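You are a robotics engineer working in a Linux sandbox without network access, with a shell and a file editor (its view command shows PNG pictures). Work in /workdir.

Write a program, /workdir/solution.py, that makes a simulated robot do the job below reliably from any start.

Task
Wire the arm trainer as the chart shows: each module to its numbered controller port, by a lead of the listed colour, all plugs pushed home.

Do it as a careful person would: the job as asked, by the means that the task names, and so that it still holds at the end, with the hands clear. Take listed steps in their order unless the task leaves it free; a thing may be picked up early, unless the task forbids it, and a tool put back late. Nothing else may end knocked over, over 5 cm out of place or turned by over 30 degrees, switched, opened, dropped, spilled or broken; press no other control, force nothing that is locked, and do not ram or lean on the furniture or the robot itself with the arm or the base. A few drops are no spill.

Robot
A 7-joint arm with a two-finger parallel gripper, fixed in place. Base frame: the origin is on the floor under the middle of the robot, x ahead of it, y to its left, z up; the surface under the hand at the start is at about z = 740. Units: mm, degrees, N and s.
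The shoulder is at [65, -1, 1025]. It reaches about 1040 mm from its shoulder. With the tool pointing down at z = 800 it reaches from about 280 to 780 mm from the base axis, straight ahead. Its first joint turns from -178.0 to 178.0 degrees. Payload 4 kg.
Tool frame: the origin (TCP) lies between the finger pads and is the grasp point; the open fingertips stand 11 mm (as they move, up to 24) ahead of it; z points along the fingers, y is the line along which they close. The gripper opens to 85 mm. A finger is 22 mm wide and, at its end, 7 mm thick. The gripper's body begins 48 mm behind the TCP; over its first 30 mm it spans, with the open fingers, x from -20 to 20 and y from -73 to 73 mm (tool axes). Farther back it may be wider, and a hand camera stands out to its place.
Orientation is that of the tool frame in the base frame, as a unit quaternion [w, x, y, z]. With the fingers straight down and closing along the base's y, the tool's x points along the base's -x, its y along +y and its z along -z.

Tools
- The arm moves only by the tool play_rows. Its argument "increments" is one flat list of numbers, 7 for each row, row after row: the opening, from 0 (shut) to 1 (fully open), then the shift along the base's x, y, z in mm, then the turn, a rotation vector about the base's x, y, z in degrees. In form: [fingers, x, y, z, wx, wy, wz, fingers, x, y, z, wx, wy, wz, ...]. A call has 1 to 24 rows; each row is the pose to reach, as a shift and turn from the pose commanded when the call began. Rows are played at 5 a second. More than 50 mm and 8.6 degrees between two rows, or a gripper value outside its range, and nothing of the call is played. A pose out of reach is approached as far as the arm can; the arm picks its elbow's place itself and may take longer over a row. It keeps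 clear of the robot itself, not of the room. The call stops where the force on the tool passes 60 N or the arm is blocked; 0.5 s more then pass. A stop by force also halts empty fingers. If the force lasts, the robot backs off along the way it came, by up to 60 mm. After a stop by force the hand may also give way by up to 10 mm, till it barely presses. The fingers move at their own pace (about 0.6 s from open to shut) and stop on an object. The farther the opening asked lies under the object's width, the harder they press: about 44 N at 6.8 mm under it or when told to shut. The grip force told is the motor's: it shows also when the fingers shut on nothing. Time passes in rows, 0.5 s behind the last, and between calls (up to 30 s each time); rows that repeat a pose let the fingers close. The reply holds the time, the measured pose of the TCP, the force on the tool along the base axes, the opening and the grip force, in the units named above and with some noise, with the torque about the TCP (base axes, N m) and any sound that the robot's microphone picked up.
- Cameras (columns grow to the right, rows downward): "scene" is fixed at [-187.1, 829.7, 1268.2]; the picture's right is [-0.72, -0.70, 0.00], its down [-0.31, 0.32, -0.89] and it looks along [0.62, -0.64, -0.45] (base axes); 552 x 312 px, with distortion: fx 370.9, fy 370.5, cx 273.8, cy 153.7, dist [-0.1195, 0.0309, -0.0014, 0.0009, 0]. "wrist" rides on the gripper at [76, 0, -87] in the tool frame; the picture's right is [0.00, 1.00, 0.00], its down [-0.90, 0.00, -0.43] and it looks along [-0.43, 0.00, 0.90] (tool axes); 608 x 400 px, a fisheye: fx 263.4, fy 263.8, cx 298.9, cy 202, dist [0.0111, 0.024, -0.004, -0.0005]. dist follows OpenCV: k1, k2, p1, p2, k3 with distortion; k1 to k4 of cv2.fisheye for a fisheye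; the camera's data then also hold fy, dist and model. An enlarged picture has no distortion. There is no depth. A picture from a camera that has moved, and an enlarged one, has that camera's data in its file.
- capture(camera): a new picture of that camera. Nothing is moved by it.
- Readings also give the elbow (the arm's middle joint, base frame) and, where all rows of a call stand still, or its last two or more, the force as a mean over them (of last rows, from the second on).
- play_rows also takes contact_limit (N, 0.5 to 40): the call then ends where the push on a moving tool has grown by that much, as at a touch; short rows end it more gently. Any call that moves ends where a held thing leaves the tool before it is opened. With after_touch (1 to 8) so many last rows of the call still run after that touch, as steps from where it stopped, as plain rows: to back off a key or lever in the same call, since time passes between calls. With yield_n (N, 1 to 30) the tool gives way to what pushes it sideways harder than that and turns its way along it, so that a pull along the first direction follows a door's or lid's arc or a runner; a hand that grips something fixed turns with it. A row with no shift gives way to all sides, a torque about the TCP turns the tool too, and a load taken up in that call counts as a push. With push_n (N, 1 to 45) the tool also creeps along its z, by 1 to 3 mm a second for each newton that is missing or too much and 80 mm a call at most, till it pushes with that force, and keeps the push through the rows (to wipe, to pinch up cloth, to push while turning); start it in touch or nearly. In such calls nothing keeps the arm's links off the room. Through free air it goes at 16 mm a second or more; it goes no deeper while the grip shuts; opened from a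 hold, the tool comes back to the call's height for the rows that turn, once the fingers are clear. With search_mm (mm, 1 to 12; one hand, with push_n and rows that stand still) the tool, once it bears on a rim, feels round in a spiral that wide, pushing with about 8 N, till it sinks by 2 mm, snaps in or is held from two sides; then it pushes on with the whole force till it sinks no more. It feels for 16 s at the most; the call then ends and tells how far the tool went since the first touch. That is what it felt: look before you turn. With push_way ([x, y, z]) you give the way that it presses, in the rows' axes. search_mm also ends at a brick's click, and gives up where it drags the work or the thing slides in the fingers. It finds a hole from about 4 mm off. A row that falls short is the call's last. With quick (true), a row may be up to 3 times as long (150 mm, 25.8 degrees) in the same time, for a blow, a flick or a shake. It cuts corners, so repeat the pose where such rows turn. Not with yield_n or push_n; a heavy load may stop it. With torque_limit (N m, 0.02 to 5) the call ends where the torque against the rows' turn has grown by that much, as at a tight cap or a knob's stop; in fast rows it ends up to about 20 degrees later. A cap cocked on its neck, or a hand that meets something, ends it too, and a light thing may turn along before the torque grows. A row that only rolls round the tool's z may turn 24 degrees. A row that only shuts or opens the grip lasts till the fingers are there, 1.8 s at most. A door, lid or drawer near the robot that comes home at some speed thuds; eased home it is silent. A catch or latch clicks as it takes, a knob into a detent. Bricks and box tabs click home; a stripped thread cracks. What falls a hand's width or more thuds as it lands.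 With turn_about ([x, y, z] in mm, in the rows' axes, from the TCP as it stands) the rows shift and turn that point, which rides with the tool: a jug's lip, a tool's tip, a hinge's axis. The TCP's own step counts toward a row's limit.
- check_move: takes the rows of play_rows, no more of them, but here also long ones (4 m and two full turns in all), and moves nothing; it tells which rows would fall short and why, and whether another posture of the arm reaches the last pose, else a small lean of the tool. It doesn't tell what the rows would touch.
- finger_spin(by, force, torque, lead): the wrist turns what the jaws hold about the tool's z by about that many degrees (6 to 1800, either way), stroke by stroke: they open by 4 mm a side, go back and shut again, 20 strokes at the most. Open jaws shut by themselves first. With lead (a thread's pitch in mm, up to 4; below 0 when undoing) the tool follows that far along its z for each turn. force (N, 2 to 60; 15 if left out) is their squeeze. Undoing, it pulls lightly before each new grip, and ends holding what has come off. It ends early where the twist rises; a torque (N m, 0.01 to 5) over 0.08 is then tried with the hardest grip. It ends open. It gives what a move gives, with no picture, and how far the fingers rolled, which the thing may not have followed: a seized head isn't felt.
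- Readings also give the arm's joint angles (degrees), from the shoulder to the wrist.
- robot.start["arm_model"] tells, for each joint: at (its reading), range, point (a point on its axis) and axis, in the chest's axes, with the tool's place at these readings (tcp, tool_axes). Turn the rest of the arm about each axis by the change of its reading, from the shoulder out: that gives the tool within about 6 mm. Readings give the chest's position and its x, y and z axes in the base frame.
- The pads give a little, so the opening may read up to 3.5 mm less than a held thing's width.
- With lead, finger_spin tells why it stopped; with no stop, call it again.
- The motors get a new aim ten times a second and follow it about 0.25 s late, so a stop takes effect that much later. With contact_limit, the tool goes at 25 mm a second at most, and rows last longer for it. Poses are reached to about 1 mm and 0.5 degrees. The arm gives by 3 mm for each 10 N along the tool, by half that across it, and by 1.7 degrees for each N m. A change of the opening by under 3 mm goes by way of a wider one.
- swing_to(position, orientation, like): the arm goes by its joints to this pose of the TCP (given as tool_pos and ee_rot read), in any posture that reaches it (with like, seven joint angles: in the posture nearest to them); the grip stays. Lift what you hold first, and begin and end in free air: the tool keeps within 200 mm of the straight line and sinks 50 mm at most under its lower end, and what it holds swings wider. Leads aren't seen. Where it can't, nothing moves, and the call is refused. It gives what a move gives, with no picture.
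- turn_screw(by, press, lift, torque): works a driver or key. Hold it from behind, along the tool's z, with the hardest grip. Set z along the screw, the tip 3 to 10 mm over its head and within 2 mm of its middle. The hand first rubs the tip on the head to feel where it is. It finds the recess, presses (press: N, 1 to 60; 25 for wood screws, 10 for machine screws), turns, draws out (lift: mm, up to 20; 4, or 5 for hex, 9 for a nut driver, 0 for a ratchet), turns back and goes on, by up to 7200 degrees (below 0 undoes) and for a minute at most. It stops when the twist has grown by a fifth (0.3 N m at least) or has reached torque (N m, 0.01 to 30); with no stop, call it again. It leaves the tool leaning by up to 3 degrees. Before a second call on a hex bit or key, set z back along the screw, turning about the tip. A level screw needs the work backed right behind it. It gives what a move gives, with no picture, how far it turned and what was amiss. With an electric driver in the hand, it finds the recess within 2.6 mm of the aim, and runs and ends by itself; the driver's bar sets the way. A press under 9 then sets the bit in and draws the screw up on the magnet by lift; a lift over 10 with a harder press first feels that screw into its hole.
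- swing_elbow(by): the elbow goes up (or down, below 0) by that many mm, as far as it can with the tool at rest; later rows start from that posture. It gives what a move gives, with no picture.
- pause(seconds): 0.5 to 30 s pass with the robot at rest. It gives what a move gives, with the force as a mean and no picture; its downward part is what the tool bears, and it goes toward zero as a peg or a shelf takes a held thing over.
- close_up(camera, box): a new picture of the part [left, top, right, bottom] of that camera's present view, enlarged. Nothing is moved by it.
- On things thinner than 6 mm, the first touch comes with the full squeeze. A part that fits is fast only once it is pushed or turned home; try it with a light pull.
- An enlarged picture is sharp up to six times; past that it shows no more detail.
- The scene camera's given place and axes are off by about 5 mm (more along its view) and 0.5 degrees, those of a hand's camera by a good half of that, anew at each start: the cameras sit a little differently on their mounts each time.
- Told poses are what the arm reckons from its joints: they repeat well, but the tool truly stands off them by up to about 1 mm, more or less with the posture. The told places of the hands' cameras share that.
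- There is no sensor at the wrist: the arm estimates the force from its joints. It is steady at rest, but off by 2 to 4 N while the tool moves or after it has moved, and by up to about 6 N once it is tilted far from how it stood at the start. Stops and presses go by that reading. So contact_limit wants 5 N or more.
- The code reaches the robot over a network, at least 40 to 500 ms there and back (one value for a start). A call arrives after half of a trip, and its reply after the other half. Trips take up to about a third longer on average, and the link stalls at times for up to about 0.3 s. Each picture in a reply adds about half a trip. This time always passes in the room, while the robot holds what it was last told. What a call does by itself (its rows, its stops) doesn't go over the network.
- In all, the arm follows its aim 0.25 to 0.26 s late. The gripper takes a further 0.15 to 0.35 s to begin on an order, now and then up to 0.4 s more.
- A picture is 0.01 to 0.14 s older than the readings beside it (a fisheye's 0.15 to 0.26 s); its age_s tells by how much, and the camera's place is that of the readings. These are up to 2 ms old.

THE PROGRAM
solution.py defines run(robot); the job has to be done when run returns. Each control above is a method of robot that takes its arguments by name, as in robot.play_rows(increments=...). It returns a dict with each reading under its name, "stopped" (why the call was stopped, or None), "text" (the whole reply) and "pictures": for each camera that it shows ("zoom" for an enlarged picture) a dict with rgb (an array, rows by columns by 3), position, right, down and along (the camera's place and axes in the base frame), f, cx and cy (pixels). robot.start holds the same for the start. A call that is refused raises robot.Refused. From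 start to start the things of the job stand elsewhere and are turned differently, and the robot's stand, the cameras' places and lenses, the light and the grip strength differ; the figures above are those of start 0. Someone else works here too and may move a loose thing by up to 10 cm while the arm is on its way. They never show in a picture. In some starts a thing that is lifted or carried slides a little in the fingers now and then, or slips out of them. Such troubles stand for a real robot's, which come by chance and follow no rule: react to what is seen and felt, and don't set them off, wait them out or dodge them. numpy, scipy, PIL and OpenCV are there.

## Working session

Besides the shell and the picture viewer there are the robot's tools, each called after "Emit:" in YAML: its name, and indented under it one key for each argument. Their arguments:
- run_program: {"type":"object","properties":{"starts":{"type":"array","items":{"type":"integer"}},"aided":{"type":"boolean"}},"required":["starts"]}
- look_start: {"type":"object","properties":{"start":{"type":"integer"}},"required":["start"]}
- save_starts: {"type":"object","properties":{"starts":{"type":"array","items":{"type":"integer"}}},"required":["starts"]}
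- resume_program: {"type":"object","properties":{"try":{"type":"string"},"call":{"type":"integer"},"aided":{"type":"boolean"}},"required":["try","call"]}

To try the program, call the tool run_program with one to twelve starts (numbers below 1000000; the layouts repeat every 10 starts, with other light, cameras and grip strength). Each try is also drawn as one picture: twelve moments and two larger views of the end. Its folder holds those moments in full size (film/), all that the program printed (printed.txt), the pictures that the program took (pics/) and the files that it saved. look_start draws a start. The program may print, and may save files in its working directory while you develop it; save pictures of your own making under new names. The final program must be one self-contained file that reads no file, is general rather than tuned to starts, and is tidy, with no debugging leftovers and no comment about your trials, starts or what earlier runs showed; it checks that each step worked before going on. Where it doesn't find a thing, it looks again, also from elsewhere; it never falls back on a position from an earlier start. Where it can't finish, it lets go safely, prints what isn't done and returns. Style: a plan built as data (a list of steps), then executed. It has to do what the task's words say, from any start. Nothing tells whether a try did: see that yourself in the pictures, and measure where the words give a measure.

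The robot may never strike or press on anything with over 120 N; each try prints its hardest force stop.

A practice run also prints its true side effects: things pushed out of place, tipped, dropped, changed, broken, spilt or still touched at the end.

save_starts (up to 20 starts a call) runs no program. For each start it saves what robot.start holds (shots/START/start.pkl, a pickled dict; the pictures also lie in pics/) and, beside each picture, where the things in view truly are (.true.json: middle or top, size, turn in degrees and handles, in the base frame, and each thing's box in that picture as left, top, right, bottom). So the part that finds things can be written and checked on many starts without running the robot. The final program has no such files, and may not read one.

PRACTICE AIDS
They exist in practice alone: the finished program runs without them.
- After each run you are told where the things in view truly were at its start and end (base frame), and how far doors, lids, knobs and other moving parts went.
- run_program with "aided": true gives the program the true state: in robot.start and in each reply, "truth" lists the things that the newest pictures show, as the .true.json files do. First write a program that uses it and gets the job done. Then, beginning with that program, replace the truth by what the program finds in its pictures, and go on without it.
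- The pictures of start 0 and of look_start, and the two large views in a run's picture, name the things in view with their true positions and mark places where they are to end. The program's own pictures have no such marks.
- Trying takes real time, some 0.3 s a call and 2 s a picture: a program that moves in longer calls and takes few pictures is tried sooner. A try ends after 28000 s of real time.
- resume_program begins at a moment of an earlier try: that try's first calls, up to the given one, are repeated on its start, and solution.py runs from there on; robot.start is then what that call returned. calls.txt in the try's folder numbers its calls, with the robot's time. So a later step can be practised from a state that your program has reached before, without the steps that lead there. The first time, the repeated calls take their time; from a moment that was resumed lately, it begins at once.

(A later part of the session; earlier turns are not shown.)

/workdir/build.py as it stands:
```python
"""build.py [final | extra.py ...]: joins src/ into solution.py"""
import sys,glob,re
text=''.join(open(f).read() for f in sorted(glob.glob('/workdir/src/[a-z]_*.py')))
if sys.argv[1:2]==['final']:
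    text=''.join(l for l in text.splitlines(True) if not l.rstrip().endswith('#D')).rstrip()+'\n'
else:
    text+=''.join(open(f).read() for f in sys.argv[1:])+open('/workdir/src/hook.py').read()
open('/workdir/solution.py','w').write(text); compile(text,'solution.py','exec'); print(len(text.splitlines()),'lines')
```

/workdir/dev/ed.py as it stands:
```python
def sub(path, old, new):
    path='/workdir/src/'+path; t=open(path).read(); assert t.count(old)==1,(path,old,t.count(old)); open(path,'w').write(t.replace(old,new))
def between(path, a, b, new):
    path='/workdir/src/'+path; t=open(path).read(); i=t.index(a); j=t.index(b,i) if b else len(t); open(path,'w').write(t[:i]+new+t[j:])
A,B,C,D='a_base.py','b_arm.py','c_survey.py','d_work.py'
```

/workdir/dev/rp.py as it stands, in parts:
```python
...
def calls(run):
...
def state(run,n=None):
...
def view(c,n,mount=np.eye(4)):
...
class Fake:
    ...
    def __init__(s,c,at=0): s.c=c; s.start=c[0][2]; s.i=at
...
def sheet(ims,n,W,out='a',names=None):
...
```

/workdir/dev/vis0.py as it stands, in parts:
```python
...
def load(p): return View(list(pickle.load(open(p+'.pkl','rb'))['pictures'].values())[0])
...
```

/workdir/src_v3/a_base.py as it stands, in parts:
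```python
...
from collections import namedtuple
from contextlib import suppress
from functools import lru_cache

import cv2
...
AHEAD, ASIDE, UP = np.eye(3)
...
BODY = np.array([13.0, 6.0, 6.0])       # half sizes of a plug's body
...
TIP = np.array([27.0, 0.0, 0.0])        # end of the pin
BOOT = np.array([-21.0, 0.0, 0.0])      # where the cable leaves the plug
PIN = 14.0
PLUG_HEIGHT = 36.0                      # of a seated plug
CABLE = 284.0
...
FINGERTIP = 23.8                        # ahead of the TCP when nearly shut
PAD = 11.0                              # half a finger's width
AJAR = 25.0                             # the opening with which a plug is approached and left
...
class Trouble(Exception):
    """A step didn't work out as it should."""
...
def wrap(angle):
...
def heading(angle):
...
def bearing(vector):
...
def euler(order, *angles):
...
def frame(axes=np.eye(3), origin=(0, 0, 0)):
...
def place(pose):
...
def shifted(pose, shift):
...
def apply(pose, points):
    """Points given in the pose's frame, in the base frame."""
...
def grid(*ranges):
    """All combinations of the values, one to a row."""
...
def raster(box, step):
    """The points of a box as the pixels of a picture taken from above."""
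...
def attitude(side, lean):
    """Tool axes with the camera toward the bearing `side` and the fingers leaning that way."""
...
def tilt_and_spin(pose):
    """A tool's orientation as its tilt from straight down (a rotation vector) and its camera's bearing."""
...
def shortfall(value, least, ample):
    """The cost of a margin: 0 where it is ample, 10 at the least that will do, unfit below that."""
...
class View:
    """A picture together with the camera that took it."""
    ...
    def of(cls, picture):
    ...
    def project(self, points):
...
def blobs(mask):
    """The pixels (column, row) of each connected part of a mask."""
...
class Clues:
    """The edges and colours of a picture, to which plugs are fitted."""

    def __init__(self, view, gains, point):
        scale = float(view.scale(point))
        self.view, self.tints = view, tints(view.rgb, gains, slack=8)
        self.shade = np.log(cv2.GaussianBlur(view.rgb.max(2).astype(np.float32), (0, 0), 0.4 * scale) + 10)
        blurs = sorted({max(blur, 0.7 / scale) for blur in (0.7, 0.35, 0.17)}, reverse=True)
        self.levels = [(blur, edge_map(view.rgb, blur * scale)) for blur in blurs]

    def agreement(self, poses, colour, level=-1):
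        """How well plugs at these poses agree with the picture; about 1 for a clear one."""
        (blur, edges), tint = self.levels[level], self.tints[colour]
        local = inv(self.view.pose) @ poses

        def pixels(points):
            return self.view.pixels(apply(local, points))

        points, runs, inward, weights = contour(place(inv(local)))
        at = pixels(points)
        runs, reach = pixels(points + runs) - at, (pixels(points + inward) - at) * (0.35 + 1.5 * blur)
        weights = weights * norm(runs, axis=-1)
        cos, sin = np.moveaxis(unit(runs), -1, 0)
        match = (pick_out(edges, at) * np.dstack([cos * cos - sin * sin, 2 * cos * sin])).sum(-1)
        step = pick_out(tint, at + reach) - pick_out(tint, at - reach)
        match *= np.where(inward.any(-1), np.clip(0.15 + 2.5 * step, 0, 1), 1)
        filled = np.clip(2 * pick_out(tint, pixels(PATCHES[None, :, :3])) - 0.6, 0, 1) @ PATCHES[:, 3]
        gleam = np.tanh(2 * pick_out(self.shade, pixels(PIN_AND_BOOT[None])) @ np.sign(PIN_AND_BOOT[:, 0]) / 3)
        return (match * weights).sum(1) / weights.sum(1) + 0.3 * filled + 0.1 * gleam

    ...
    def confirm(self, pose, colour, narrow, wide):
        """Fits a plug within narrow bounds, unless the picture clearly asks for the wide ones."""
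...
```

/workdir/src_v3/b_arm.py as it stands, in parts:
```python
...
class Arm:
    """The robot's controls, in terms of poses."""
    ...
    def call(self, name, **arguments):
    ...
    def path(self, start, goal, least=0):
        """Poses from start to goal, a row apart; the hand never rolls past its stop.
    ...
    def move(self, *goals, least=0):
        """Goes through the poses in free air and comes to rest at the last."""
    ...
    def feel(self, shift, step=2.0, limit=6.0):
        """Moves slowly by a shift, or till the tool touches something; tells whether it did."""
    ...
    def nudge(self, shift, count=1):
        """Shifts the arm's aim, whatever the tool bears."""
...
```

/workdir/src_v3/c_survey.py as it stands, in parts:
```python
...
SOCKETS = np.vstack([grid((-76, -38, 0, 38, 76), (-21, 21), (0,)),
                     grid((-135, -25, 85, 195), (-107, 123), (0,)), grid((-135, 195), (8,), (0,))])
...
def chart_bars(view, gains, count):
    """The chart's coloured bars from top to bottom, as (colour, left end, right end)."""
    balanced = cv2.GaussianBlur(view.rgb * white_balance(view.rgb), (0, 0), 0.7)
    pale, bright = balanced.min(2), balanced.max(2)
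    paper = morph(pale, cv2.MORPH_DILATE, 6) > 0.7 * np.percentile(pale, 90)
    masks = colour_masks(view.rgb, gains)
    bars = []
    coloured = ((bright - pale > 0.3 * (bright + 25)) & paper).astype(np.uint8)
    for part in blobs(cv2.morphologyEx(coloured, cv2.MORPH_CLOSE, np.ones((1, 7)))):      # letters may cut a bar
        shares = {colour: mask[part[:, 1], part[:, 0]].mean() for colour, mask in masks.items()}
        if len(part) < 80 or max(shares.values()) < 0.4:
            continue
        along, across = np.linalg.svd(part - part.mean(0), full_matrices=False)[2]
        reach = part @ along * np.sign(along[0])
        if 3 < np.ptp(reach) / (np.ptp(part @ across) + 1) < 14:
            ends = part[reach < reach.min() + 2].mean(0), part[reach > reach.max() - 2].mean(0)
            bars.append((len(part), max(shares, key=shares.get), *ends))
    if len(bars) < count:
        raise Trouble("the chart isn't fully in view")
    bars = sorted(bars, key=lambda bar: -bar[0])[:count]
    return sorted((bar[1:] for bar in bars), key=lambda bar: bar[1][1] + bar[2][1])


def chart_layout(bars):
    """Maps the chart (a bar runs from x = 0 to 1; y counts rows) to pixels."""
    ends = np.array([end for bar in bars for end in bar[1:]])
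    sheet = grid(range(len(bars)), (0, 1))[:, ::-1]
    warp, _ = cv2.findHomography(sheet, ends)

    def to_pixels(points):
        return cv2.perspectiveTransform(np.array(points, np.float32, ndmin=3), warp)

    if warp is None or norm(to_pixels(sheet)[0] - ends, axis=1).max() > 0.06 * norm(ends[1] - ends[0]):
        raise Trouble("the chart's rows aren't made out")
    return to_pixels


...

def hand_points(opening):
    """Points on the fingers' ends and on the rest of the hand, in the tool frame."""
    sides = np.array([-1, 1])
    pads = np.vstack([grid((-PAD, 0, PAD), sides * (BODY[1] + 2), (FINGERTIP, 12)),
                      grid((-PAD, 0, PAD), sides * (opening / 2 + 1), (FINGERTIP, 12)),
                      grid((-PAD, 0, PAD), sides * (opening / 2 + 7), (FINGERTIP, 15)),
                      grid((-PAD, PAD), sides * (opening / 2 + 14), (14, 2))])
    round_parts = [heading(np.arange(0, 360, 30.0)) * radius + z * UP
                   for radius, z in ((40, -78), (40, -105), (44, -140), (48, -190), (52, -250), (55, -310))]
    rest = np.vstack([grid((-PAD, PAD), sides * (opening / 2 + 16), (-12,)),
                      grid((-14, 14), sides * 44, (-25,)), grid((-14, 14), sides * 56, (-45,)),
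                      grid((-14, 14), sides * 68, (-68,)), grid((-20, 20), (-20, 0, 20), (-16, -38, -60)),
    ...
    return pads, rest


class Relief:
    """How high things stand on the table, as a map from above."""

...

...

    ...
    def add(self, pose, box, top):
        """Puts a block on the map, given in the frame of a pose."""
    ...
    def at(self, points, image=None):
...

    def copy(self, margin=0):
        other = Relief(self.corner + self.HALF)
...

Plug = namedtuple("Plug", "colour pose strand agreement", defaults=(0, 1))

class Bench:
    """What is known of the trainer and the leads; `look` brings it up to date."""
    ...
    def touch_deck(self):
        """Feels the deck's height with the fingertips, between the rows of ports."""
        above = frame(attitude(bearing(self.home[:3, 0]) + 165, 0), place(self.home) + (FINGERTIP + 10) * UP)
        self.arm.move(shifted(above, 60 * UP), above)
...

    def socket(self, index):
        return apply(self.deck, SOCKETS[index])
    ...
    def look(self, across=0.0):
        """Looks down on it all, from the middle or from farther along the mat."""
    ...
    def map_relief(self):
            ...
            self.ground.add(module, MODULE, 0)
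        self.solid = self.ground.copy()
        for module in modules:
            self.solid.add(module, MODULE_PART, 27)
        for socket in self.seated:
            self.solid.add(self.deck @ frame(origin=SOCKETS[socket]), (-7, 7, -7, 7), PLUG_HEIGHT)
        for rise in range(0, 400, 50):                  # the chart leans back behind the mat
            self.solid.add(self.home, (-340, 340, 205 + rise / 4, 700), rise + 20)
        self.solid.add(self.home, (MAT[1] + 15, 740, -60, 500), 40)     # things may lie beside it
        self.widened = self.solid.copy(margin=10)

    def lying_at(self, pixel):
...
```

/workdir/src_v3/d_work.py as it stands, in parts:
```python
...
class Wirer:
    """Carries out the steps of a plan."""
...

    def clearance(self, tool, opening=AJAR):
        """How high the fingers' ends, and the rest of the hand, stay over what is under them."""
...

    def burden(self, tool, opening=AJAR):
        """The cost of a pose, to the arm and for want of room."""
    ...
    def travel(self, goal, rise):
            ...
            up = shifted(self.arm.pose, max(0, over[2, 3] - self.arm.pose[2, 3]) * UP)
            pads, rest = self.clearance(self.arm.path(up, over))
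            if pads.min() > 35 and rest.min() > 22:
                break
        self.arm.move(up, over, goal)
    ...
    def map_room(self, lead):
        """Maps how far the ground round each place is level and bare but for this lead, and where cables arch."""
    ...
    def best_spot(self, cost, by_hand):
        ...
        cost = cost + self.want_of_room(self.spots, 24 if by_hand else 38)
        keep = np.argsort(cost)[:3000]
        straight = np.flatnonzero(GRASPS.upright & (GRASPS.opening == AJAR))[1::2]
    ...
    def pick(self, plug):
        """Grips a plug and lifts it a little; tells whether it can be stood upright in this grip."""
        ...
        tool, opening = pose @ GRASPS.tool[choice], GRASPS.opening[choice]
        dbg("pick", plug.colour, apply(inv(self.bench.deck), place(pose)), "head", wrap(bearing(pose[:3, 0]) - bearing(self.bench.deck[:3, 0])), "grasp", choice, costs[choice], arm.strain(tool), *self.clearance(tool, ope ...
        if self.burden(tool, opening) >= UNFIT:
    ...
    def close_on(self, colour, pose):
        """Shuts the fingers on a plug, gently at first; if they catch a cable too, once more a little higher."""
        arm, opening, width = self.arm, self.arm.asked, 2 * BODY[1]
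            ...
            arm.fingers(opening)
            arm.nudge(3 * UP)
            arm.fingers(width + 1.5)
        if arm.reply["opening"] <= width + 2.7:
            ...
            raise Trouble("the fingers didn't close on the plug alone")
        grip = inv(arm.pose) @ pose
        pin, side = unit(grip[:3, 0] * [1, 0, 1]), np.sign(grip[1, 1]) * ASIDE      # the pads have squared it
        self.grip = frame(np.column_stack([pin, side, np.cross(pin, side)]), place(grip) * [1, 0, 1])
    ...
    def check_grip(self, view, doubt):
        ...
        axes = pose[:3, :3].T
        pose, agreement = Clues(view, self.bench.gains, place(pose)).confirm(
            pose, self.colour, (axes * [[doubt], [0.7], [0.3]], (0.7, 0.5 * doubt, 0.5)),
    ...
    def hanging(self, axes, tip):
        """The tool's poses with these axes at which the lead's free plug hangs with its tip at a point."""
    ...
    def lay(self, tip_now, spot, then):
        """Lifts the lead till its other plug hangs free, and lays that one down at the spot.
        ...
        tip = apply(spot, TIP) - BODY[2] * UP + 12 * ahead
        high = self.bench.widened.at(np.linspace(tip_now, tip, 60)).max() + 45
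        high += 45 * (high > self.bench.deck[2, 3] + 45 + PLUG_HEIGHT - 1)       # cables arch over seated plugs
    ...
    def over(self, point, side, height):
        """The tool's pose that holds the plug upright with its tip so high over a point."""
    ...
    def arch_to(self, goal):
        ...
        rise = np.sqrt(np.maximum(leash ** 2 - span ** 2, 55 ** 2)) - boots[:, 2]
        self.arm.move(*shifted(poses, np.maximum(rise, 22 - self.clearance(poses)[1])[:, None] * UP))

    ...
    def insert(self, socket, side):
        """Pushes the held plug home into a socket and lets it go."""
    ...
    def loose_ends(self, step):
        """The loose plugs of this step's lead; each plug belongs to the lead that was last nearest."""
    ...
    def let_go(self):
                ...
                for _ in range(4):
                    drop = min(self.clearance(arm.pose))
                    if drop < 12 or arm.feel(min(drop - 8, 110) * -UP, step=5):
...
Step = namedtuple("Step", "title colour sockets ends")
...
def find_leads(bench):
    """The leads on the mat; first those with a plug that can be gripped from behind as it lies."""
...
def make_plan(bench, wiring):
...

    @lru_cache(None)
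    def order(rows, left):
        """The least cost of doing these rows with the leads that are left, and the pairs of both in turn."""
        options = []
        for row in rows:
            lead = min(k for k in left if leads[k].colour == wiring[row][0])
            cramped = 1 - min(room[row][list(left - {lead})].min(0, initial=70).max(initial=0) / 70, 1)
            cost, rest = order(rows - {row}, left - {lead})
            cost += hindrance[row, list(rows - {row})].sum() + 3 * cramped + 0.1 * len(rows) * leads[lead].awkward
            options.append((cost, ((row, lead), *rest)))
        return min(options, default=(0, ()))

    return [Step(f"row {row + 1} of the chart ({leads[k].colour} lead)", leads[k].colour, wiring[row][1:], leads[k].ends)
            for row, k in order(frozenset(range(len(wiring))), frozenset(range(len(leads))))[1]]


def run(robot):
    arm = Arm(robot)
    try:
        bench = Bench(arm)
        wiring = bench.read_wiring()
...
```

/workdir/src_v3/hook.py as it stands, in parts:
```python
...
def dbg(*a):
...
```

View /workdir/v/a.png

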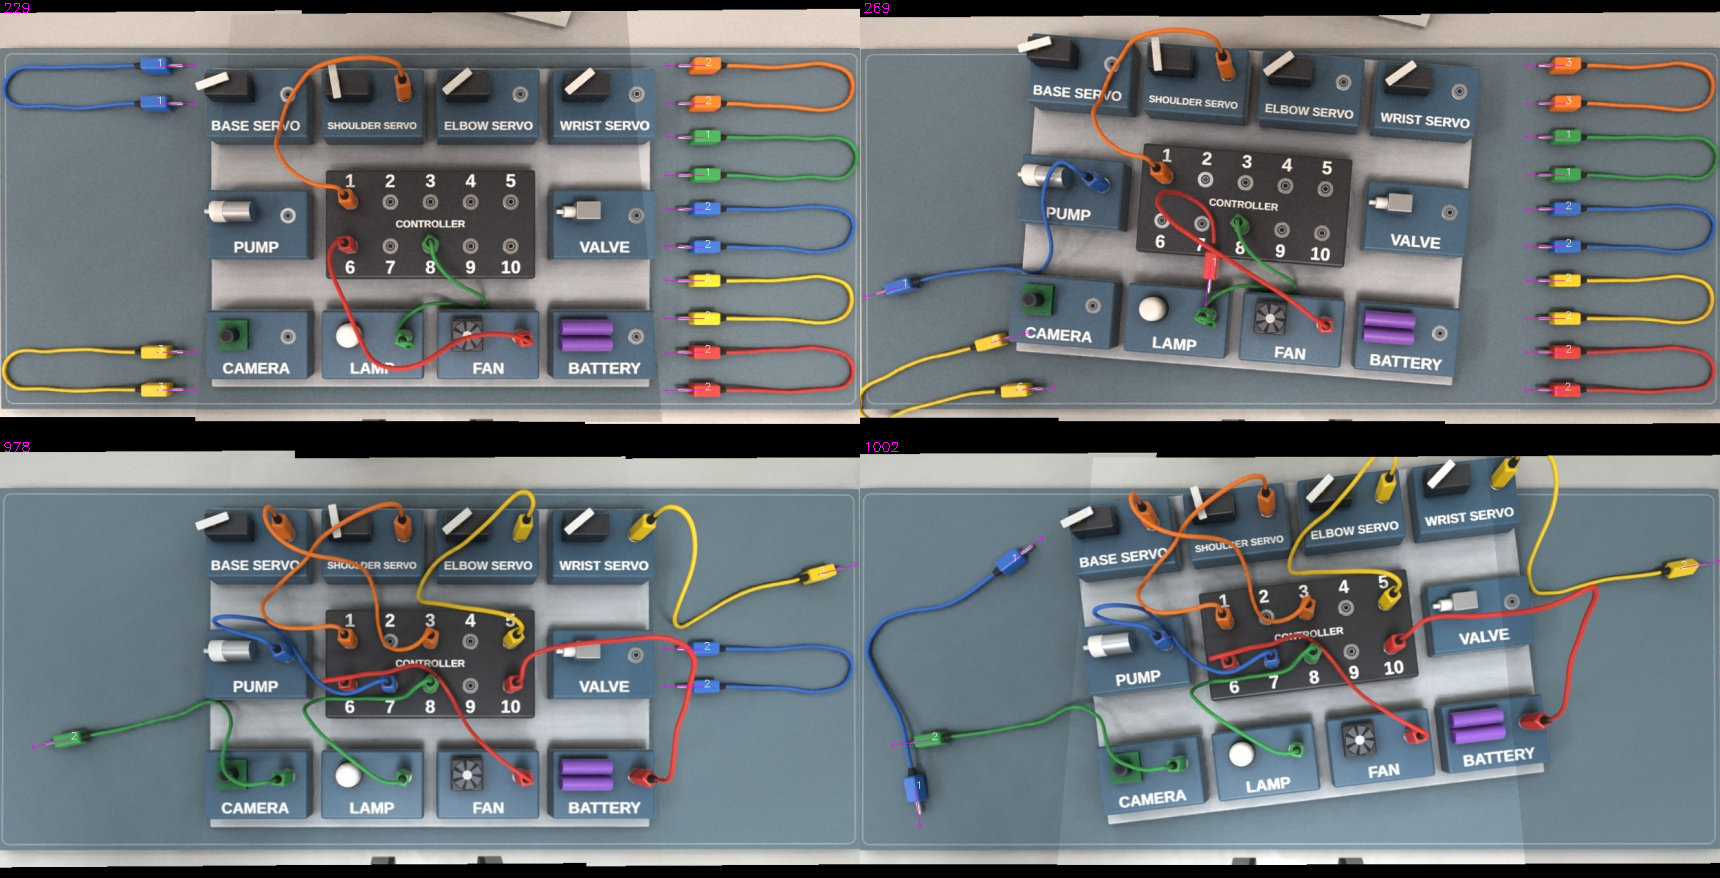

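```bash
cd /workdir/dev && cat > e6.py <<'E'
from ed import *
sub(A,"from functools import lru_cache","from functools import cached_property, lru_cache")
sub(A,'''PIN = 14.0
''','''DIAGONAL = 17.0                         # across the body's edges
PIN = 14.0
''')
sub(A,'''    def __init__(self, view, gains, point):
        scale = float(view.scale(point))
''','''    def __init__(self, view, gains, point, roll=0.0):
        scale = float(view.scale(point))
        self.rolled = frame(euler("X", roll))       # the plugs are known to be turned so about their pins
''')
sub(A,"local = inv(self.view.pose) @ poses\n","local = inv(self.view.pose) @ poses @ self.rolled\n")
# chart
sub(C,'''    coloured = ((bright - pale > 0.3 * (bright + 25)) & paper).astype(np.uint8)
    for part in blobs(cv2.morphologyEx(coloured, cv2.MORPH_CLOSE, np.ones((1, 7)))):      # letters may cut a bar''',
'''    coloured = ((bright - pale > 0.24 * (bright + 25)) & paper).astype(np.uint8)
    for part in blobs(cv2.morphologyEx(coloured, cv2.MORPH_CLOSE, np.ones((1, 15)))):     # letters may cut a bar''')
sub(C,"max(shares.values()) < 0.4:","max(shares.values()) < 0.3:")
sub(C,"warp, _ = cv2.findHomography(sheet, ends)","warp, agree = cv2.findHomography(sheet, ends, cv2.RANSAC, 0.04 * norm(ends[1] - ends[0]))")
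sub(C,'''    if warp is None or norm(to_pixels(sheet)[0] - ends, axis=1).max() > 0.06 * norm(ends[1] - ends[0]):
        raise Trouble("the chart's rows aren't made out")
    return to_pixels
''','''    return to_pixels
''')
sub(C,'''norm(ends[1] - ends[0]))
''','''norm(ends[1] - ends[0]))
    if warp is None or not agree.reshape(-1, 2).any(1).all() or agree.sum() < len(ends) - 3:
        raise Trouble("the chart's rows aren't made out")
''')
# deck touch
between(C,"        above = frame(attitude(bearing(self.home[:3, 0]) + 165","    def socket(",'''        above = frame(attitude(bearing(self.home[:3, 0]) + 165, 0), place(self.home) + (FINGERTIP + 18) * UP)
        self.arm.move(shifted(above, 60 * UP), above)
        if self.arm.feel(-36 * UP, step=1.5):
            dbg("felt", self.arm.pose[2, 3] - FINGERTIP - self.home[2, 3], place(self.arm.pose))  #D
            self.home = shifted(self.home, (self.arm.pose[2, 3] - FINGERTIP - self.home[2, 3]) * UP)
        self.arm.move(shifted(above, 60 * UP))

''')
# hand and relief
between(C,"def hand_points","class Relief",'''@lru_cache(None)
def hand_parts(opening):
    """Points on the parts of the hand, in the tool frame; with each part the least gap that will do, and an ample one."""
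    half, sides = opening / 2, np.array([[-1], [1]])

    def both(x, y, z):
        return grid(x, (sides * y).ravel(), z)

    tips = both((-PAD, 0, PAD), (BODY[1] + 2, half + 1, half + 7), (FINGERTIP,))
    fingers = [both((-PAD, PAD), (BODY[1] + 2, half + 7), (12, 0, -10)), both((-PAD, PAD), (half + 14,), (14, 2, -12))]
    links = [both((-19.5, 19.5), (8, 16, half + 13), (-15, -27, -42, -60)), both((-14, 14), (34, 44), (-25,)),
             both((-14, 14), (56,), (-45,)), both((-14, 14), (68,), (-68,))]
    rest = [heading(np.arange(0, 360, 30.0)) * radius + z * UP
            for radius, z in ((40, -78), (40, -105), (44, -140), (48, -190), (52, -250), (55, -310))]
    rest += [grid((-54,), (-16, 0, 16), (-83, -102, -122)), both((68, 87), (13,), (-82,)),
             both((95,), (13,), (-102,)), both((75,), (15, 45), (-145, -170))]
    return (tips, -1.5, 0.5), (np.vstack(fingers), -1.5, 3.5), (np.vstack(links), -3, 7), (np.vstack(rest), 4, 18)


''')
between(C,"    def copy(self, margin=0):","Plug = namedtuple",'''    @cached_property
    def layers(self):
        """The heights that occur; and for each, how far the cells lie outside what is at least so high."""
        def within(mask):
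            return self.STEP * np.minimum(cv2.distanceTransform(mask.astype(np.uint8), cv2.DIST_L2, 5), self.HALF)

        levels = np.unique(self.heights)
        return levels, np.dstack([within(self.heights < level) - within(self.heights >= level) for level in levels])

    def gap(self, points):
        """How far points are from the nearest thing on the finished map; below 0 within it."""
        levels, outside = self.layers
        aside, above = self.at(points, outside), points[..., 2:].astype(np.float32) - levels
        return (np.sqrt(np.maximum(aside, 0) ** 2 + np.maximum(above, 0) ** 2)
                + np.minimum(np.maximum(aside, above), 0)).min(-1)


''')
sub(C,"self.solid = self.ground.copy()","self.solid = deepcopy(self.ground)")
sub(A,"from contextlib import suppress\n","from contextlib import suppress\nfrom copy import deepcopy\n")
sub(C,'''        for socket in self.seated:
            self.solid.add(self.deck @ frame(origin=SOCKETS[socket]), (-7, 7, -7, 7), PLUG_HEIGHT)
''','''        for socket in self.seated:
            for half, top in ((7, 27), (4, PLUG_HEIGHT)):       # body and boot
                self.solid.add(self.deck @ frame(origin=SOCKETS[socket]), (-half, half) * 2, top)
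''')
sub(C,"        self.widened = self.solid.copy(margin=10)\n","")
between(D,"    def clearance(self","    def burden",'''    def clearance(self, tool):
        """How far the hand stays from the nearest thing."""
        return self.bench.solid.gap(apply(tool, np.vstack([points for points, _, _ in hand_parts(AJAR)]))).min(-1)

    def crowding(self, tool, opening=AJAR):
        return sum(shortfall(self.bench.solid.gap(apply(tool, points)).min(-1), least, ample)
                   for points, least, ample in hand_parts(opening))

''')
sub(D,'''            pads, rest = self.clearance(self.arm.path(up, over))
            if pads.min() > 35 and rest.min() > 22:
''','''            if self.clearance(self.arm.path(up, over)).min() > 33:
''')
sub(D,"*self.clearance(tool, opening), ","self.crowding(tool, opening), ")
sub(D,"high = self.bench.widened.at(np.linspace(tip_now, tip, 60)).max() + 45","high = self.bench.solid.at(np.linspace(tip_now, tip, 60)[:, None] + raster((-12, 13, -13, 12), 6).reshape(-1, 3)).max() + 45")
sub(D,"22 - self.clearance(poses)[1]","30 - self.clearance(poses)")
sub(D,"drop = min(self.clearance(arm.pose))","drop = self.clearance(arm.pose)")
sub(D,"keep = np.argsort(cost)[:3000]","keep = np.argsort(cost)[:2000]")
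between(D,'''        """Shuts the fingers on a plug, gently''',"        grip = inv(arm.pose) @ pose\n",'''        """Shuts the fingers on a plug, flat or across its edges; if they catch a cable too, once more a little higher."""
        arm, opening = self.arm, self.arm.asked

        def shut():
            arm.fingers(0)
            if abs(arm.reply["opening"] - 12) > 1.5: dbg("OPENING", arm.reply["opening"])  #D
            return abs(arm.reply["opening"] - 2 * BODY[1]) < 1.5 or abs(arm.reply["opening"] - DIAGONAL) < 0.8

        if not shut():
            arm.fingers(opening)
            if arm.nudge(3 * UP) and not shut():
                raise Trouble("the fingers didn't close on the plug alone")
''')
sub(D,"if arm.nudge(3 * UP) and not shut():","arm.nudge(3 * UP)\n            if not shut():")
sub(D,'''        pose, agreement = Clues(view, self.bench.gains, place(pose)).confirm(''','''        roll = 45 * (self.arm.reply["opening"] > DIAGONAL - 2)
        pose, agreement = Clues(view, self.bench.gains, place(pose), roll).confirm(''')
E
python e6.py && cd .. && python build.py && cat > dev/t.py <<'E'
import sys; sys.path.insert(0,'/workdir/dev')
from rp import *
import glob,time
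S.dbg=S.dbg2=lambda *a:None; S.dbg_top=lambda b:None
for r in sorted(glob.glob('/workdir/runs/01[0-3]_*')+glob.glob('/workdir/runs/008*')):
    run=os.path.basename(r)
    try:
        out=[]
        with open(f'{r}/calls.pkl','rb') as f:
            for _ in range(32):
                try: out.append(pickle.load(f))
                except EOFError: break
        g=state(run)['gains'] if 'start37' in run else pickle.load(open(sorted(glob.glob(r+'/state*'))[0],'rb'))['gains']
    except Exception as e: print(run,'skip'); continue
    res=[]
    for n,(name,k,rep) in enumerate(out):
        if name=='close_up' and rep['pictures']['zoom']['along'][2]>-0.5:
            try:
                bars=S.chart_bars(view(out,n),g,10); tp=S.chart_layout(bars)
                ends=np.array([e for b in bars for e in b[1:]]); err=norm(tp(S.grid(range(10),(0,1))[:,::-1])[0]-ends,axis=1).max()/norm(ends[1]-ends[0])
                res.append(''.join(b[0][0] for b in bars)+f' {err:.3f}')
            except S.Trouble as e: res.append(str(e))
    print(run,res)
E
python dev/t.py
```

```text
1679 lines
008_start10 []
008_start13 []
008_start15 []
008_start17 []
010_start10 []
010_start17 []
011_start20 []
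011_start23 []
012_start21 []
012_start22 []
012_start23 []
012_start24 []
012_start25 []
012_start26 []
012_start27 []
012_start28 []
013_start30 []
013_start31 []
013_start32 []
013_start33 []
013_start34 []
013_start35 []
013_start36 []
013_start37 []
```

```bash
cd /workdir && sed -i "s/\['along'\]\[2\]>-0.5/['along'][2]>-0.62 and n>8/" dev/t.py && python dev/t.py
```

```text
008_start10 []
008_start13 []
008_start15 []
008_start17 []
010_start10 []
010_start17 []
011_start20 []
011_start23 []
012_start21 []
012_start22 []
012_start23 []
012_start24 []
012_start25 []
012_start26 []
012_start27 []
012_start28 []
013_start30 []
013_start31 []
013_start32 []
013_start33 []
013_start34 []
013_start35 []
013_start36 []
013_start37 []
```

```bash
cd /workdir && sed -i "s/\['along'\]\[2\]>-0.62 and n>8/['along'][2]>-0.9 and n>8 and 'tool_pos' in pose_at(out,n) and S.Rotation.from_quat(np.roll(pose_at(out,n)['ee_rot'],-1)).as_matrix()[2,2]>-0.56 and n<24+8*('37' in run)/" dev/t.py && python dev/t.py
```

```text
008_start10 []
008_start13 ['ogoyyrbgbr 0.004']
008_start15 []
008_start17 ['ogoyyrbgbr 0.005']
010_start10 ['ogoyyrbgbr 0.004']
010_start17 ['ogoyyrbgbr 0.004', 'ogoyyrbgbr 0.003']
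011_start20 ['ogoyyrbgbr 0.004']
011_start23 ['ogoyyrbgbr 0.005', 'ogoyyrbgbr 0.004']
012_start21 ['ogoyyrbgbr 0.003', 'ogoyyrbgbr 0.003']
012_start22 ['ogoyyrbgbr 0.005', 'ogoyyrbgbr 0.003']
012_start23 ['ogoyyrbgbr 0.006', 'ogoyyrbgbr 0.004']
012_start24 ['ogoyyrbgbr 0.003', 'ogoyyrbgbr 0.003']
012_start25 ['ogoyyrbgbr 0.004', 'ogoyyrbgbr 0.003']
012_start26 ['ogoyyrbgbr 0.004', 'ogoyyrbgbr 0.004']
012_start27 ['ogoyyrbgbr 0.004', 'ogoyyrbgbr 0.004']
012_start28 ['ogoyyrbgbr 0.005']
013_start30 ['ogoyyrbgbr 0.005', 'ogoyyrbgbr 0.004']
013_start31 ['ogoyyrbgbr 0.004', 'ogoyyrbgbr 0.003']
013_start32 ['ogoyyrbgbr 0.003', 'ogoyyrbgbr 0.003']
013_start33 ['ogoyyrbgbr 0.004', 'ogoyyrbgbr 0.003']
013_start34 ['ogoyyrbgbr 0.004', 'ogoyyrbgbr 0.004']
013_start35 ['ogoyyrbgbr 0.004', 'ogoyyrbgbr 0.004']
013_start36 ['ogoyyrbgbr 0.005', 'ogoyyrbgbr 0.004']
013_start37 ['ogoyyrbgbr 0.008', 'ogoyyrbgbr 0.006', 'ogoyyrbgbr 0.006']
```

```bash
cd /workdir && cat > dev/expA.py <<'E'
def shot(robot, name, h=130):
    r = robot.capture(camera="scene"); sv = View.of(r["pictures"]["scene"]); st = robot.play_rows(increments=[25 / 85, 0, 0, 0, 0, 0, 0] * 2)
    pose = frame(Rotation.from_quat(np.roll(st["ee_rot"], -1)).as_matrix(), st["tool_pos"]); p = apply(pose, [40, 0, -55])
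    px = sv.project(p); h = h * sv.scale(p)
    z = robot.close_up(camera="scene", box=[int(max(px[0] - h, 0)), int(max(px[1] - h, 0)), int(min(px[0] + h, 552)), int(min(px[1] + h, 312))])
    cv2.imwrite(f"x_{name}.png", z["pictures"]["zoom"]["rgb"][..., ::-1]); dbg("SHOT", name, st["tool_pos"], st["force"])
    cv2.imwrite(f"w_{name}.png", robot.capture(camera="wrist")["pictures"]["wrist"]["rgb"][..., ::-1])
    return pose
def rows(robot, shift, rot=(0, 0, 0), n=4, **k):
    return robot.play_rows(increments=[float(x) for i in range(1, n + 1) for x in (25 / 85, *(np.array(shift) * i / n), *(np.array(rot) * i / n))], **k)
def expA(robot):
    pose = shot(robot, "a")
    rows(robot, -45 * pose[:3, 2], n=2); shot(robot, "b")
    rows(robot, 20 * UP); shot(robot, "c")
_run0 = run
def run(robot):
    if robot.start["t"] > 1: expA(robot)
    else: _run0(robot)
_mp = make_plan
def make_plan(bench, wiring):
    leads = find_leads(bench)
    def lead(colour): return next(l for l in leads if l.colour == colour).ends
    return [Step(f"row {r + 1} of", wiring[r][0], wiring[r][1:], lead(wiring[r][0])) for r in (6, 9, 7)]
_W = [None]
def truth_now(w, tag):
    r = w.arm.call("capture", camera="scene")
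    ts = [apply(inv(w.bench.deck), np.array(t["centre"], float)) for t in r.get("truth", []) if t["name"] == w.colour + " plug"]
    ts = sorted(ts, key=lambda p: norm(apply(w.bench.deck, p) - w.tether))[:1]
    dbg("   TRUE", tag, *[t.round() for t in ts], "tool", apply(inv(w.bench.deck), place(w.arm.pose)).round(), wrap(tilt_and_spin(w.arm.pose)[1] - bearing(w.bench.deck[:3, 0])), norm(tilt_and_spin(w.arm.pose)[0]))
_ins = Wirer.insert
def _insert(self, socket, side):
    first = len(self.bench.seated) % 2 == 0
    arm = self.arm; mv = arm.move
    if first:
        truth_now(self, "laid")
        def move(*goals, least=0):
            for g in goals: mv(g, least=least); truth_now(self, "move")
        arm.move = move
    try: _ins(self, socket, side)
    finally: arm.move = mv
    if first: truth_now(self, "clear")
Wirer.insert = _insert
E
python build.py dev/expA.py
```

```text
1721 lines
```

Emit:
run_program:
  starts: [31,36]
  aided: true

```text
start 31: the program ran to its end; ended at 477 s after 298 calls; force stops 0; side effects: none; picture: runs/014_start31/film.png
truly, at the start (base frame, mm): orange lead middle [331.0, 567.0, 753.0]; orange plug middle [385.0, 487.0, 756.0], turned -39.0 degrees; orange plug middle [412.0, 514.0, 756.0], turned -48.0 degrees; orange lead middle [903.0, 103.0, 753.0]; orange plug middle [822.0, 156.0, 756.0], turned -41.0 degrees; orange plug middle [849.0, 183.0, 756.0], turned -47.0 degrees; yellow lead middle [179.0, 414.0, 753.0]; yellow plug middle [233.0, 334.0, 756.0], turned -39.0 degrees; yellow plug middle [260.0, 361.0, 756.0], turned -48.0 degrees; yellow lead middle [751.0, -51.0, 753.0]; yellow plug middle [670.0, 2.0, 756.0], turned -41.0 degrees; yellow plug middle [697.0, 29.0, 756.0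], turned -47.0 degrees; blue lead middle [382.0, 618.0, 753.0]; blue plug middle [436.0, 538.0, 756.0], turned -38.0 degrees; blue plug middle [462.0, 565.0, 756.0], turned -47.0 degrees; blue lead middle [801.0, 1.0, 753.0]
truly, at the end (base frame, mm): orange lead middle [331.0, 567.0, 753.0]; orange plug middle [385.0, 487.0, 756.0], turned -89.0 degrees; orange plug middle [412.0, 514.0, 756.0], turned -45.0 degrees; orange lead middle [903.0, 103.0, 753.0]; orange plug middle [822.0, 156.0, 756.0], turned -15.0 degrees; orange plug middle [849.0, 183.0, 756.0], turned -22.0 degrees; yellow lead middle [179.0, 414.0, 753.0]; yellow plug middle [233.0, 334.0, 756.0], turned -92.0 degrees; yellow plug middle [260.0, 361.0, 756.0], turned -21.0 degrees; yellow lead middle [751.0, -51.0, 753.0]; yellow plug middle [670.0, 2.0, 756.0], turned -16.0 degrees; yellow plug middle [697.0, 29.0, 756.0], turned -22.0 degrees; blue lead middle [468.0, 328.0, 812.0]; blue plug middle [451.0, 359.0, 790.0], turned -109.0 degrees; blue plug middle [500.0, 270.0, 790.0], turned 40.0 degrees; blue lead middle [801.0, 1.0, 753.0]

start 36: the program ran to its end; ended at 379 s after 199 calls; force stops 0; side effects: none; picture: runs/014_start36/film.png
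truly, at the start (base frame, mm): orange lead middle [404.0, 486.0, 753.0]; orange plug middle [458.0, 407.0, 756.0], turned -39.0 degrees; orange plug middle [485.0, 434.0, 756.0], turned -48.0 degrees; orange lead middle [977.0, 24.0, 753.0]; orange plug middle [897.0, 76.0, 756.0], turned -41.0 degrees; orange plug middle [923.0, 104.0, 756.0], turned -46.0 degrees; yellow lead middle [253.0, 333.0, 753.0]; yellow plug middle [307.0, 253.0, 756.0], turned -39.0 degrees; yellow plug middle [334.0, 280.0, 756.0], turned -48.0 degrees; yellow lead middle [826.0, -130.0, 753.0]; yellow plug middle [745.0, -78.0, 756.0], turned -41.0 degrees; yellow plug middle [772.0, -50.0, 756.0], turned -46.0 degrees; blue lead middle [455.0, 538.0, 753.0]; blue plug middle [509.0, 458.0, 756.0], turned -37.0 degrees; blue plug middle [536.0, 485.0, 756.0], turned -46.0 degrees; blue lead middle [876.0, -79.0, 753.0]
truly, at the end (base frame, mm): orange lead middle [404.0, 486.0, 753.0]; orange plug middle [458.0, 407.0, 756.0], turned -49.0 degrees; orange plug middle [485.0, 434.0, 756.0], turned -58.0 degrees; orange lead middle [977.0, 24.0, 753.0]; orange plug middle [897.0, 76.0, 756.0], turned 5.0 degrees; orange plug middle [923.0, 104.0, 756.0], turned -2.0 degrees; yellow lead middle [253.0, 332.0, 753.0]; yellow plug middle [307.0, 253.0, 756.0], turned -48.0 degrees; yellow plug middle [334.0, 280.0, 756.0], turned -58.0 degrees; yellow lead middle [826.0, -130.0, 753.0]; yellow plug middle [745.0, -78.0, 756.0], turned 6.0 degrees; yellow plug middle [772.0, -50.0, 756.0], turned 0.0 degrees; blue lead middle [582.0, 273.0, 814.0]; blue plug middle [525.0, 279.0, 791.0], turned -128.0 degrees; blue plug middle [574.0, 190.0, 790.0], turned -61.0 degrees; blue lead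 middle [876.0, -79.0, 753.0]
```

Emit:
resume_program:
  try: "013_start33"
  call: 250

```text
start 33: the program ran to its end; ended at 583 s after 14 calls; force stops 0; side effects: wr red0 lead is still touched; picture: runs/015_start33/film.png
truly, at the start (base frame, mm): orange lead middle [389.0, 501.0, 753.0]; orange plug middle [443.0, 421.0, 756.0], turned -39.0 degrees; orange plug middle [470.0, 448.0, 756.0], turned -48.0 degrees; orange lead middle [961.0, 37.0, 753.0]; orange plug middle [881.0, 90.0, 756.0], turned -41.0 degrees; orange plug middle [908.0, 117.0, 756.0], turned -46.0 degrees; yellow lead middle [237.0, 347.0, 753.0]; yellow plug middle [291.0, 267.0, 756.0], turned -39.0 degrees; yellow plug middle [318.0, 294.0, 756.0], turned -48.0 degrees; yellow lead middle [809.0, -116.0, 753.0]; yellow plug middle [729.0, -64.0, 756.0], turned -41.0 degrees; yellow plug middle [756.0, -37.0, 756.0], turned -46.0 degrees; blue lead middle [440.0, 552.0, 753.0]; blue plug middle [494.0, 472.0, 756.0], turned -37.0 degrees; blue plug middle [520.0, 499.0, 756.0], turned -46.0 degrees; blue lead middle [860.0, -65.0, 753.0]
truly, at the end (base frame, mm): orange lead middle [594.0, 323.0, 814.0]; orange plug middle [668.0, 297.0, 791.0], turned -118.0 degrees; orange plug middle [560.0, 260.0, 790.0], turned -40.0 degrees; orange lead middle [961.0, 37.0, 753.0]; orange plug middle [881.0, 90.0, 756.0], turned -77.0 degrees; orange plug middle [908.0, 117.0, 756.0], turned -64.0 degrees; yellow lead middle [237.0, 347.0, 753.0]; yellow plug middle [291.0, 267.0, 756.0], turned 11.0 degrees; yellow plug middle [318.0, 294.0, 756.0], turned 9.0 degrees; yellow lead middle [809.0, -116.0, 753.0]; yellow plug middle [729.0, -64.0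, 756.0], turned -88.0 degrees; yellow plug middle [756.0, -37.0, 756.0], turned -70.0 degrees; blue lead middle [420.0, 325.0, 778.0]; blue plug middle [509.0, 293.0, 790.0], turned -90.0 degrees; blue plug middle [296.0, 403.0, 756.0], turned -134.0 degrees; blue lead middle [860.0, -65.0, 753.0]
```

```bash
cd /workdir; python dev/summ.py '014_*'; for r in 31 36; do grep -h "TRUE\|lay at\|lay turn\|^\[[0-9]*\] insert" runs/014_start$r/log.txt | cut -c1-130 | head -42; done; cat > dev/t.py <<'E'
import sys; sys.path.insert(0,'/workdir/dev')
from rp import *
d='/workdir/runs/015_start33/'
sheet([cv2.imread(d+f'x_{k}.png')[...,::-1] for k in 'abc'],3,600,names='abc')
E
python dev/t.py
```

```text
014_start31
  23@38s row7 : P25(-274,125,h0)g34 lay(-134,-56,h-40) put(-355,132,h150) P46(-357,132,h149)g5 lay(34,-6,h-0) I18/-65n.! P84(-67,-7,h-5)g15 I2/-5.!
  103@197s row10: P105(-275,18,h-0)g5 lay(25,3,h150) I16/-35xxxxxxx.! P205(19,-10,h171)g11 I8/145.! SWING221
  225@347s row8 : P227(-275,-54,h-0)g5 lay(51,11,h45) I12/175.! SWING259 P265(28,-45,h68)g34 put(51,11,h45) <274 thud> P279(37,-37,h101)g15 I4/-5.!
  END cpu 59.23 real 1024.29 t 476.7
014_start36 SWING13
  24@46s row7 : P26(-275,124,h-0)g10 lay(34,-6,h-0) I18/-85.! P63(-54,-10,h-38)g5 I2/-15.!
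  82@158s row10: P84(-276,19,h0)g5 lay(25,2,h150) I16/-35.! P121(14,-8,h164)g10 I8/135.!
  140@266s row8 : P142(-276,-54,h-0)g5 lay(42,2,h60) I12/-16.! SWING174 P180(11,-20,h44)g17 I4/-15.!
  END cpu 45.68 real 710.61 t 377.9
[29] lay at [-134.06, -55.83, -16.0] head -40.32
[31] lay turn 15.93 high 851.80
[51] lay at [33.52, -5.63, 6.0] head -0.37
[53] lay turn 20.05 high 824.80
[59]    TRUE laid [-50.0, -9.0, 6.0] tool [-183.0, -17.0, 149.0] -45.63 34.90
[59] insert 18 [-135.0, 8.0, 0.0] side -65.37
[61]    TRUE move [-50.0, -9.0, 6.0] tool [-182.0, -17.0, 149.0] -45.46 34.90
[63]    TRUE move [-50.0, -9.0, 7.0] tool [-127.0, -9.0, 89.0] -65.89 35.50
[65]    TRUE move [-53.0, -9.0, 6.0] tool [-127.0, -9.0, 60.0] -65.86 35.00
[68]    TRUE move [-53.0, -9.0, 6.0] tool [-126.0, -9.0, 57.0] -64.76 35.07
[70]    TRUE move [-53.0, -9.0, 6.0] tool [-126.0, -8.0, 49.0] -64.93 35.00
[76]    TRUE move [-62.0, -6.0, 6.0] tool [-115.0, -31.0, 68.0] -65.02 35.22
[78]    TRUE clear [-62.0, -6.0, 6.0] tool [-116.0, -32.0, 190.0] -64.93 35.11
[90] insert 2 [-38.0, -21.0, 0.0] side -5.26
[110] lay at [25.31, 3.0, 6.0] head 149.75
[112] lay turn 10.28 high 905.80
[117]    TRUE laid tool [237.0, -126.0, 150.0] -45.34 34.97
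[117] insert 16 [195.0, -107.0, 0.0] side -35.25
[119]    TRUE move tool [237.0, -126.0, 150.0] -45.34 34.97
[121]    TRUE move tool [210.0, -118.0, 88.0] -34.86 35.26
[123]    TRUE move tool [211.0, -118.0, 59.0] -34.60 35.49
[126]    TRUE move tool [210.0, -118.0, 57.0] -34.60 35.49
[128]    TRUE move tool [211.0, -117.0, 50.0] -35.02 35.90
[132]    TRUE move tool [211.0, -118.0, 60.0] -34.77 35.56
[135]    TRUE move tool [213.0, -118.0, 57.0] -34.42 36.21
[137]    TRUE move tool [214.0, -119.0, 49.0] -34.25 36.09
[141]    TRUE move tool [210.0, -117.0, 59.0] -34.34 35.67
[144]    TRUE move tool [210.0, -116.0, 58.0] -33.82 36.10
[146]    TRUE move tool [209.0, -117.0, 49.0] -33.98 36.15
[150]    TRUE move tool [211.0, -117.0, 60.0] -33.82 36.12
[153]    TRUE move tool [213.0, -115.0, 57.0] -32.86 36.64
[155]    TRUE move tool [213.0, -115.0, 50.0] -32.78 36.17
[159]    TRUE move tool [211.0, -117.0, 60.0] -33.04 36.17
[162]    TRUE move tool [211.0, -119.0, 57.0] -33.04 36.17
[164]    TRUE move tool [210.0, -119.0, 49.0] -32.86 36.55
[168]    TRUE move tool [211.0, -117.0, 60.0] -33.04 36.24
[171]    TRUE move tool [215.0, -120.0, 57.0] -33.04 36.24
[173]    TRUE move tool [216.0, -120.0, 49.0] -33.04 36.24
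[177]    TRUE move tool [211.0, -117.0, 60.0] -33.03 36.58
[180]    TRUE move tool [209.0, -116.0, 57.0] -33.03 36.58
[182]    TRUE move tool [209.0, -114.0, 49.0] -32.76 36.56
[186]    TRUE move tool [212.0, -117.0, 61.0] -32.93 36.77
[31] lay at [33.73, -6.24, 6.0] head -0.49
[33] lay turn 19.82 high 851.60
[38]    TRUE laid [-45.0, -3.0, 6.0] tool [-187.0, -21.0, 149.0] -65.21 35.18
[38] insert 18 [-135.0, 8.0, 0.0] side -85.49
[40]    TRUE move [-45.0, -3.0, 6.0] tool [-187.0, -21.0, 149.0] -65.31 35.20
[42]    TRUE move [-43.0, -3.0, 6.0] tool [-134.0, -9.0, 88.0] -84.48 39.81
[44]    TRUE move [-43.0, -3.0, 6.0] tool [-133.0, -10.0, 58.0] -84.48 39.81
[47]    TRUE move [-44.0, -3.0, 7.0] tool [-133.0, -10.0, 56.0] -84.59 40.00
[49]    TRUE move [-45.0, -4.0, 7.0] tool [-133.0, -10.0, 49.0] -84.70 40.02
[55]    TRUE move [-51.0, -12.0, 6.0] tool [-130.0, -38.0, 69.0] -84.38 40.35
[57]    TRUE clear [-51.0, -12.0, 6.0] tool [-130.0, -39.0, 189.0] -84.38 40.35
[69] insert 2 [-38.0, -21.0, 0.0] side -15.49
[89] lay at [25.12, 2.48, 6.0] head 149.51
[91] lay turn 20.48 high 905.60
[96]    TRUE laid tool [233.0, -127.0, 148.0] -55.78 35.11
[96] insert 16 [195.0, -107.0, 0.0] side -35.49
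[98]    TRUE move tool [233.0, -127.0, 148.0] -55.78 35.11
[100]    TRUE move tool [210.0, -117.0, 88.0] -34.87 34.47
[102]    TRUE move tool [210.0, -116.0, 59.0] -35.05 33.91
[105]    TRUE move tool [209.0, -116.0, 57.0] -35.39 34.01
[107]    TRUE move tool [209.0, -117.0, 49.0] -34.87 34.47
[113]    TRUE move tool [230.0, -131.0, 70.0] -34.96 34.35
[115]    TRUE clear tool [230.0, -131.0, 191.0] -34.96 34.19
[127] insert 8 [76.0, -21.0, 0.0] side 134.52
[147] lay at [42.02, 2.3, 6.0] head 59.50
[149] lay turn 50.57 high 905.60
[154]    TRUE laid tool [-66.0, -211.0, 148.0] -65.55 34.86
[154] insert 12 [-25.0, -107.0, 0.0] side -15.50
[156]    TRUE move tool [-66.0, -211.0, 148.0] -65.55 34.95
[158]    TRUE move tool [-8.0, -112.0, 89.0] -14.85 34.36
[160]    TRUE move tool [-7.0, -111.0, 59.0] -15.28 34.58
[163]    TRUE move tool [-8.0, -111.0, 60.0] -15.02 34.56
[165]    TRUE move tool [-8.0, -112.0, 50.0] -15.72 34.64
[171]    TRUE move tool [16.0, -119.0, 72.0] -15.82 34.51
[173]    TRUE clear tool [16.0, -119.0, 190.0] -15.72 34.56
[186] insert 4 [0.0, -21.0, 0.0] side -15.49
```

View /workdir/v/a.png

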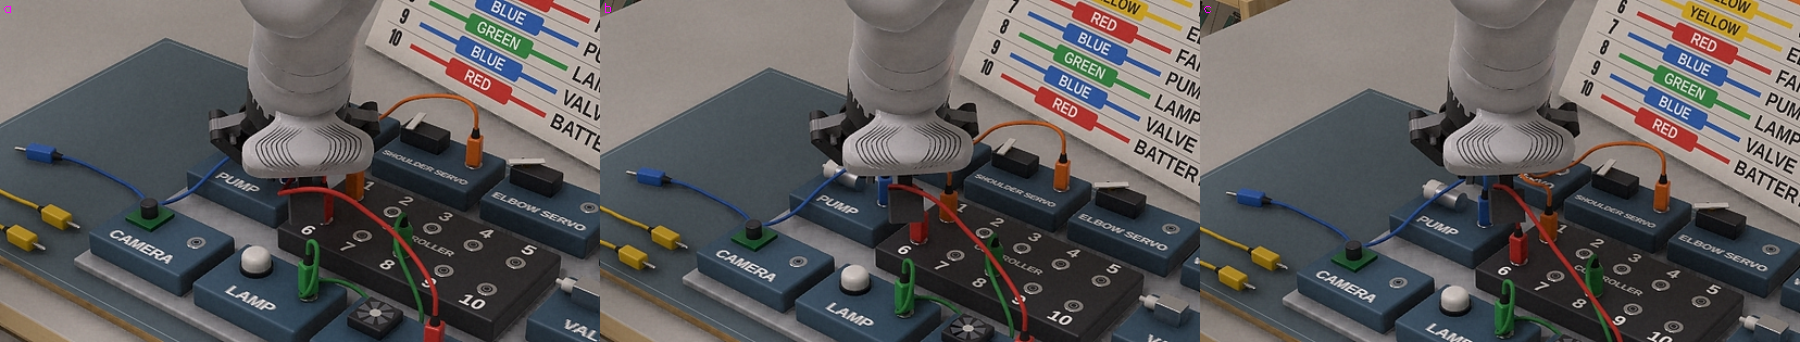

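```bash
cd /workdir && cat > dev/expB.py <<'E'
def truth_now(w, tag, pic=None):
    held = w.arm.pose @ w.grip
    r = w.arm.call("capture", camera="scene"); D = inv(w.bench.deck)
    ts = [t for t in r.get("truth", []) if t["name"] == w.colour + " plug"]
    ts = [t for t in ts if norm(np.array(t["centre"]) - place(held)) > 20 and apply(D, np.array(t["centre"], float))[0] < 200]
    pred = apply(w.arm.pose, [0, 0, 0]) - place(w.hanging(w.arm.pose[:3, :3], np.zeros(3)))
    dbg("   TRUE", tag, *[(apply(D, np.array(t["centre"], float)).round().tolist(), t["tilt"]) for t in ts], "pred hang", apply(D, pred + 24 * UP).round(), "boot", apply(D, apply(held, BOOT)).round(), "pin", (D[:3, :3] @ held[:3, 0]), "side", round(float(wrap(tilt_and_spin(w.arm.pose)[1] - bearing(w.bench.deck[:3, 0])))))
    if pic:
        sv = View.of(r["pictures"]["scene"]); p = (place(held) + w.goal) / 2 + 20 * UP; px = sv.project(p); h = 210 * sv.scale(p)
        z = w.arm.call("close_up", camera="scene", box=[int(max(px[0] - h, 0)), int(max(px[1] - h, 0)), int(min(px[0] + h, 552)), int(min(px[1] + h, 312))])
        cv2.imwrite(f"x_{pic}.png", z["pictures"]["zoom"]["rgb"][..., ::-1])
def run(robot):
    arm = Arm(robot); bench = Bench(arm); bench.look()
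    lead = next(l for l in find_leads(bench) if l.colour == "green")
    step = Step("x", "green", (4, 12), lead.ends); w = Wirer(arm, bench, [step])
    plugs = sorted(w.loose_ends(step), key=w.grasp_cost); w.map_room(plugs); w.pick(plugs[0])
    tip = apply(plugs[1].pose, 0.6 * TIP); mv = arm.move; b0 = bearing(bench.deck[:3, 0])
    left = bench.deck @ frame(euler("Z", -165), (-357, -71, -24)); mid = bench.deck @ frame(euler("Z", 0), (34, -6, 6))
    todo = [(left, 18, 15), (left, 18, -65), (mid, 18, -85)] if bench.deck[0, 3] < 570 else [(mid, 18, -65), (left, 18, -40), (left, 18, -65)]
    for k, (spot, socket, side) in enumerate(todo):
        w.goal = place(spot); n = [0]
        def move(*goals, least=0):
            for g in goals:
                mv(g, least=least); n[0] += 1
                if least: truth_now(w, f"{k}.{n[0]} least {least}", f"{k}_{n[0]}" if least < 10 else None)
        arm.move = move
        dbg("EXP", k, side); w.lay(tip, spot, w.over(bench.socket(socket), side + b0, 0)); arm.move = mv
        tip = apply(spot, 0.6 * TIP)
E
python build.py dev/expB.py
```

```text
1707 lines
```

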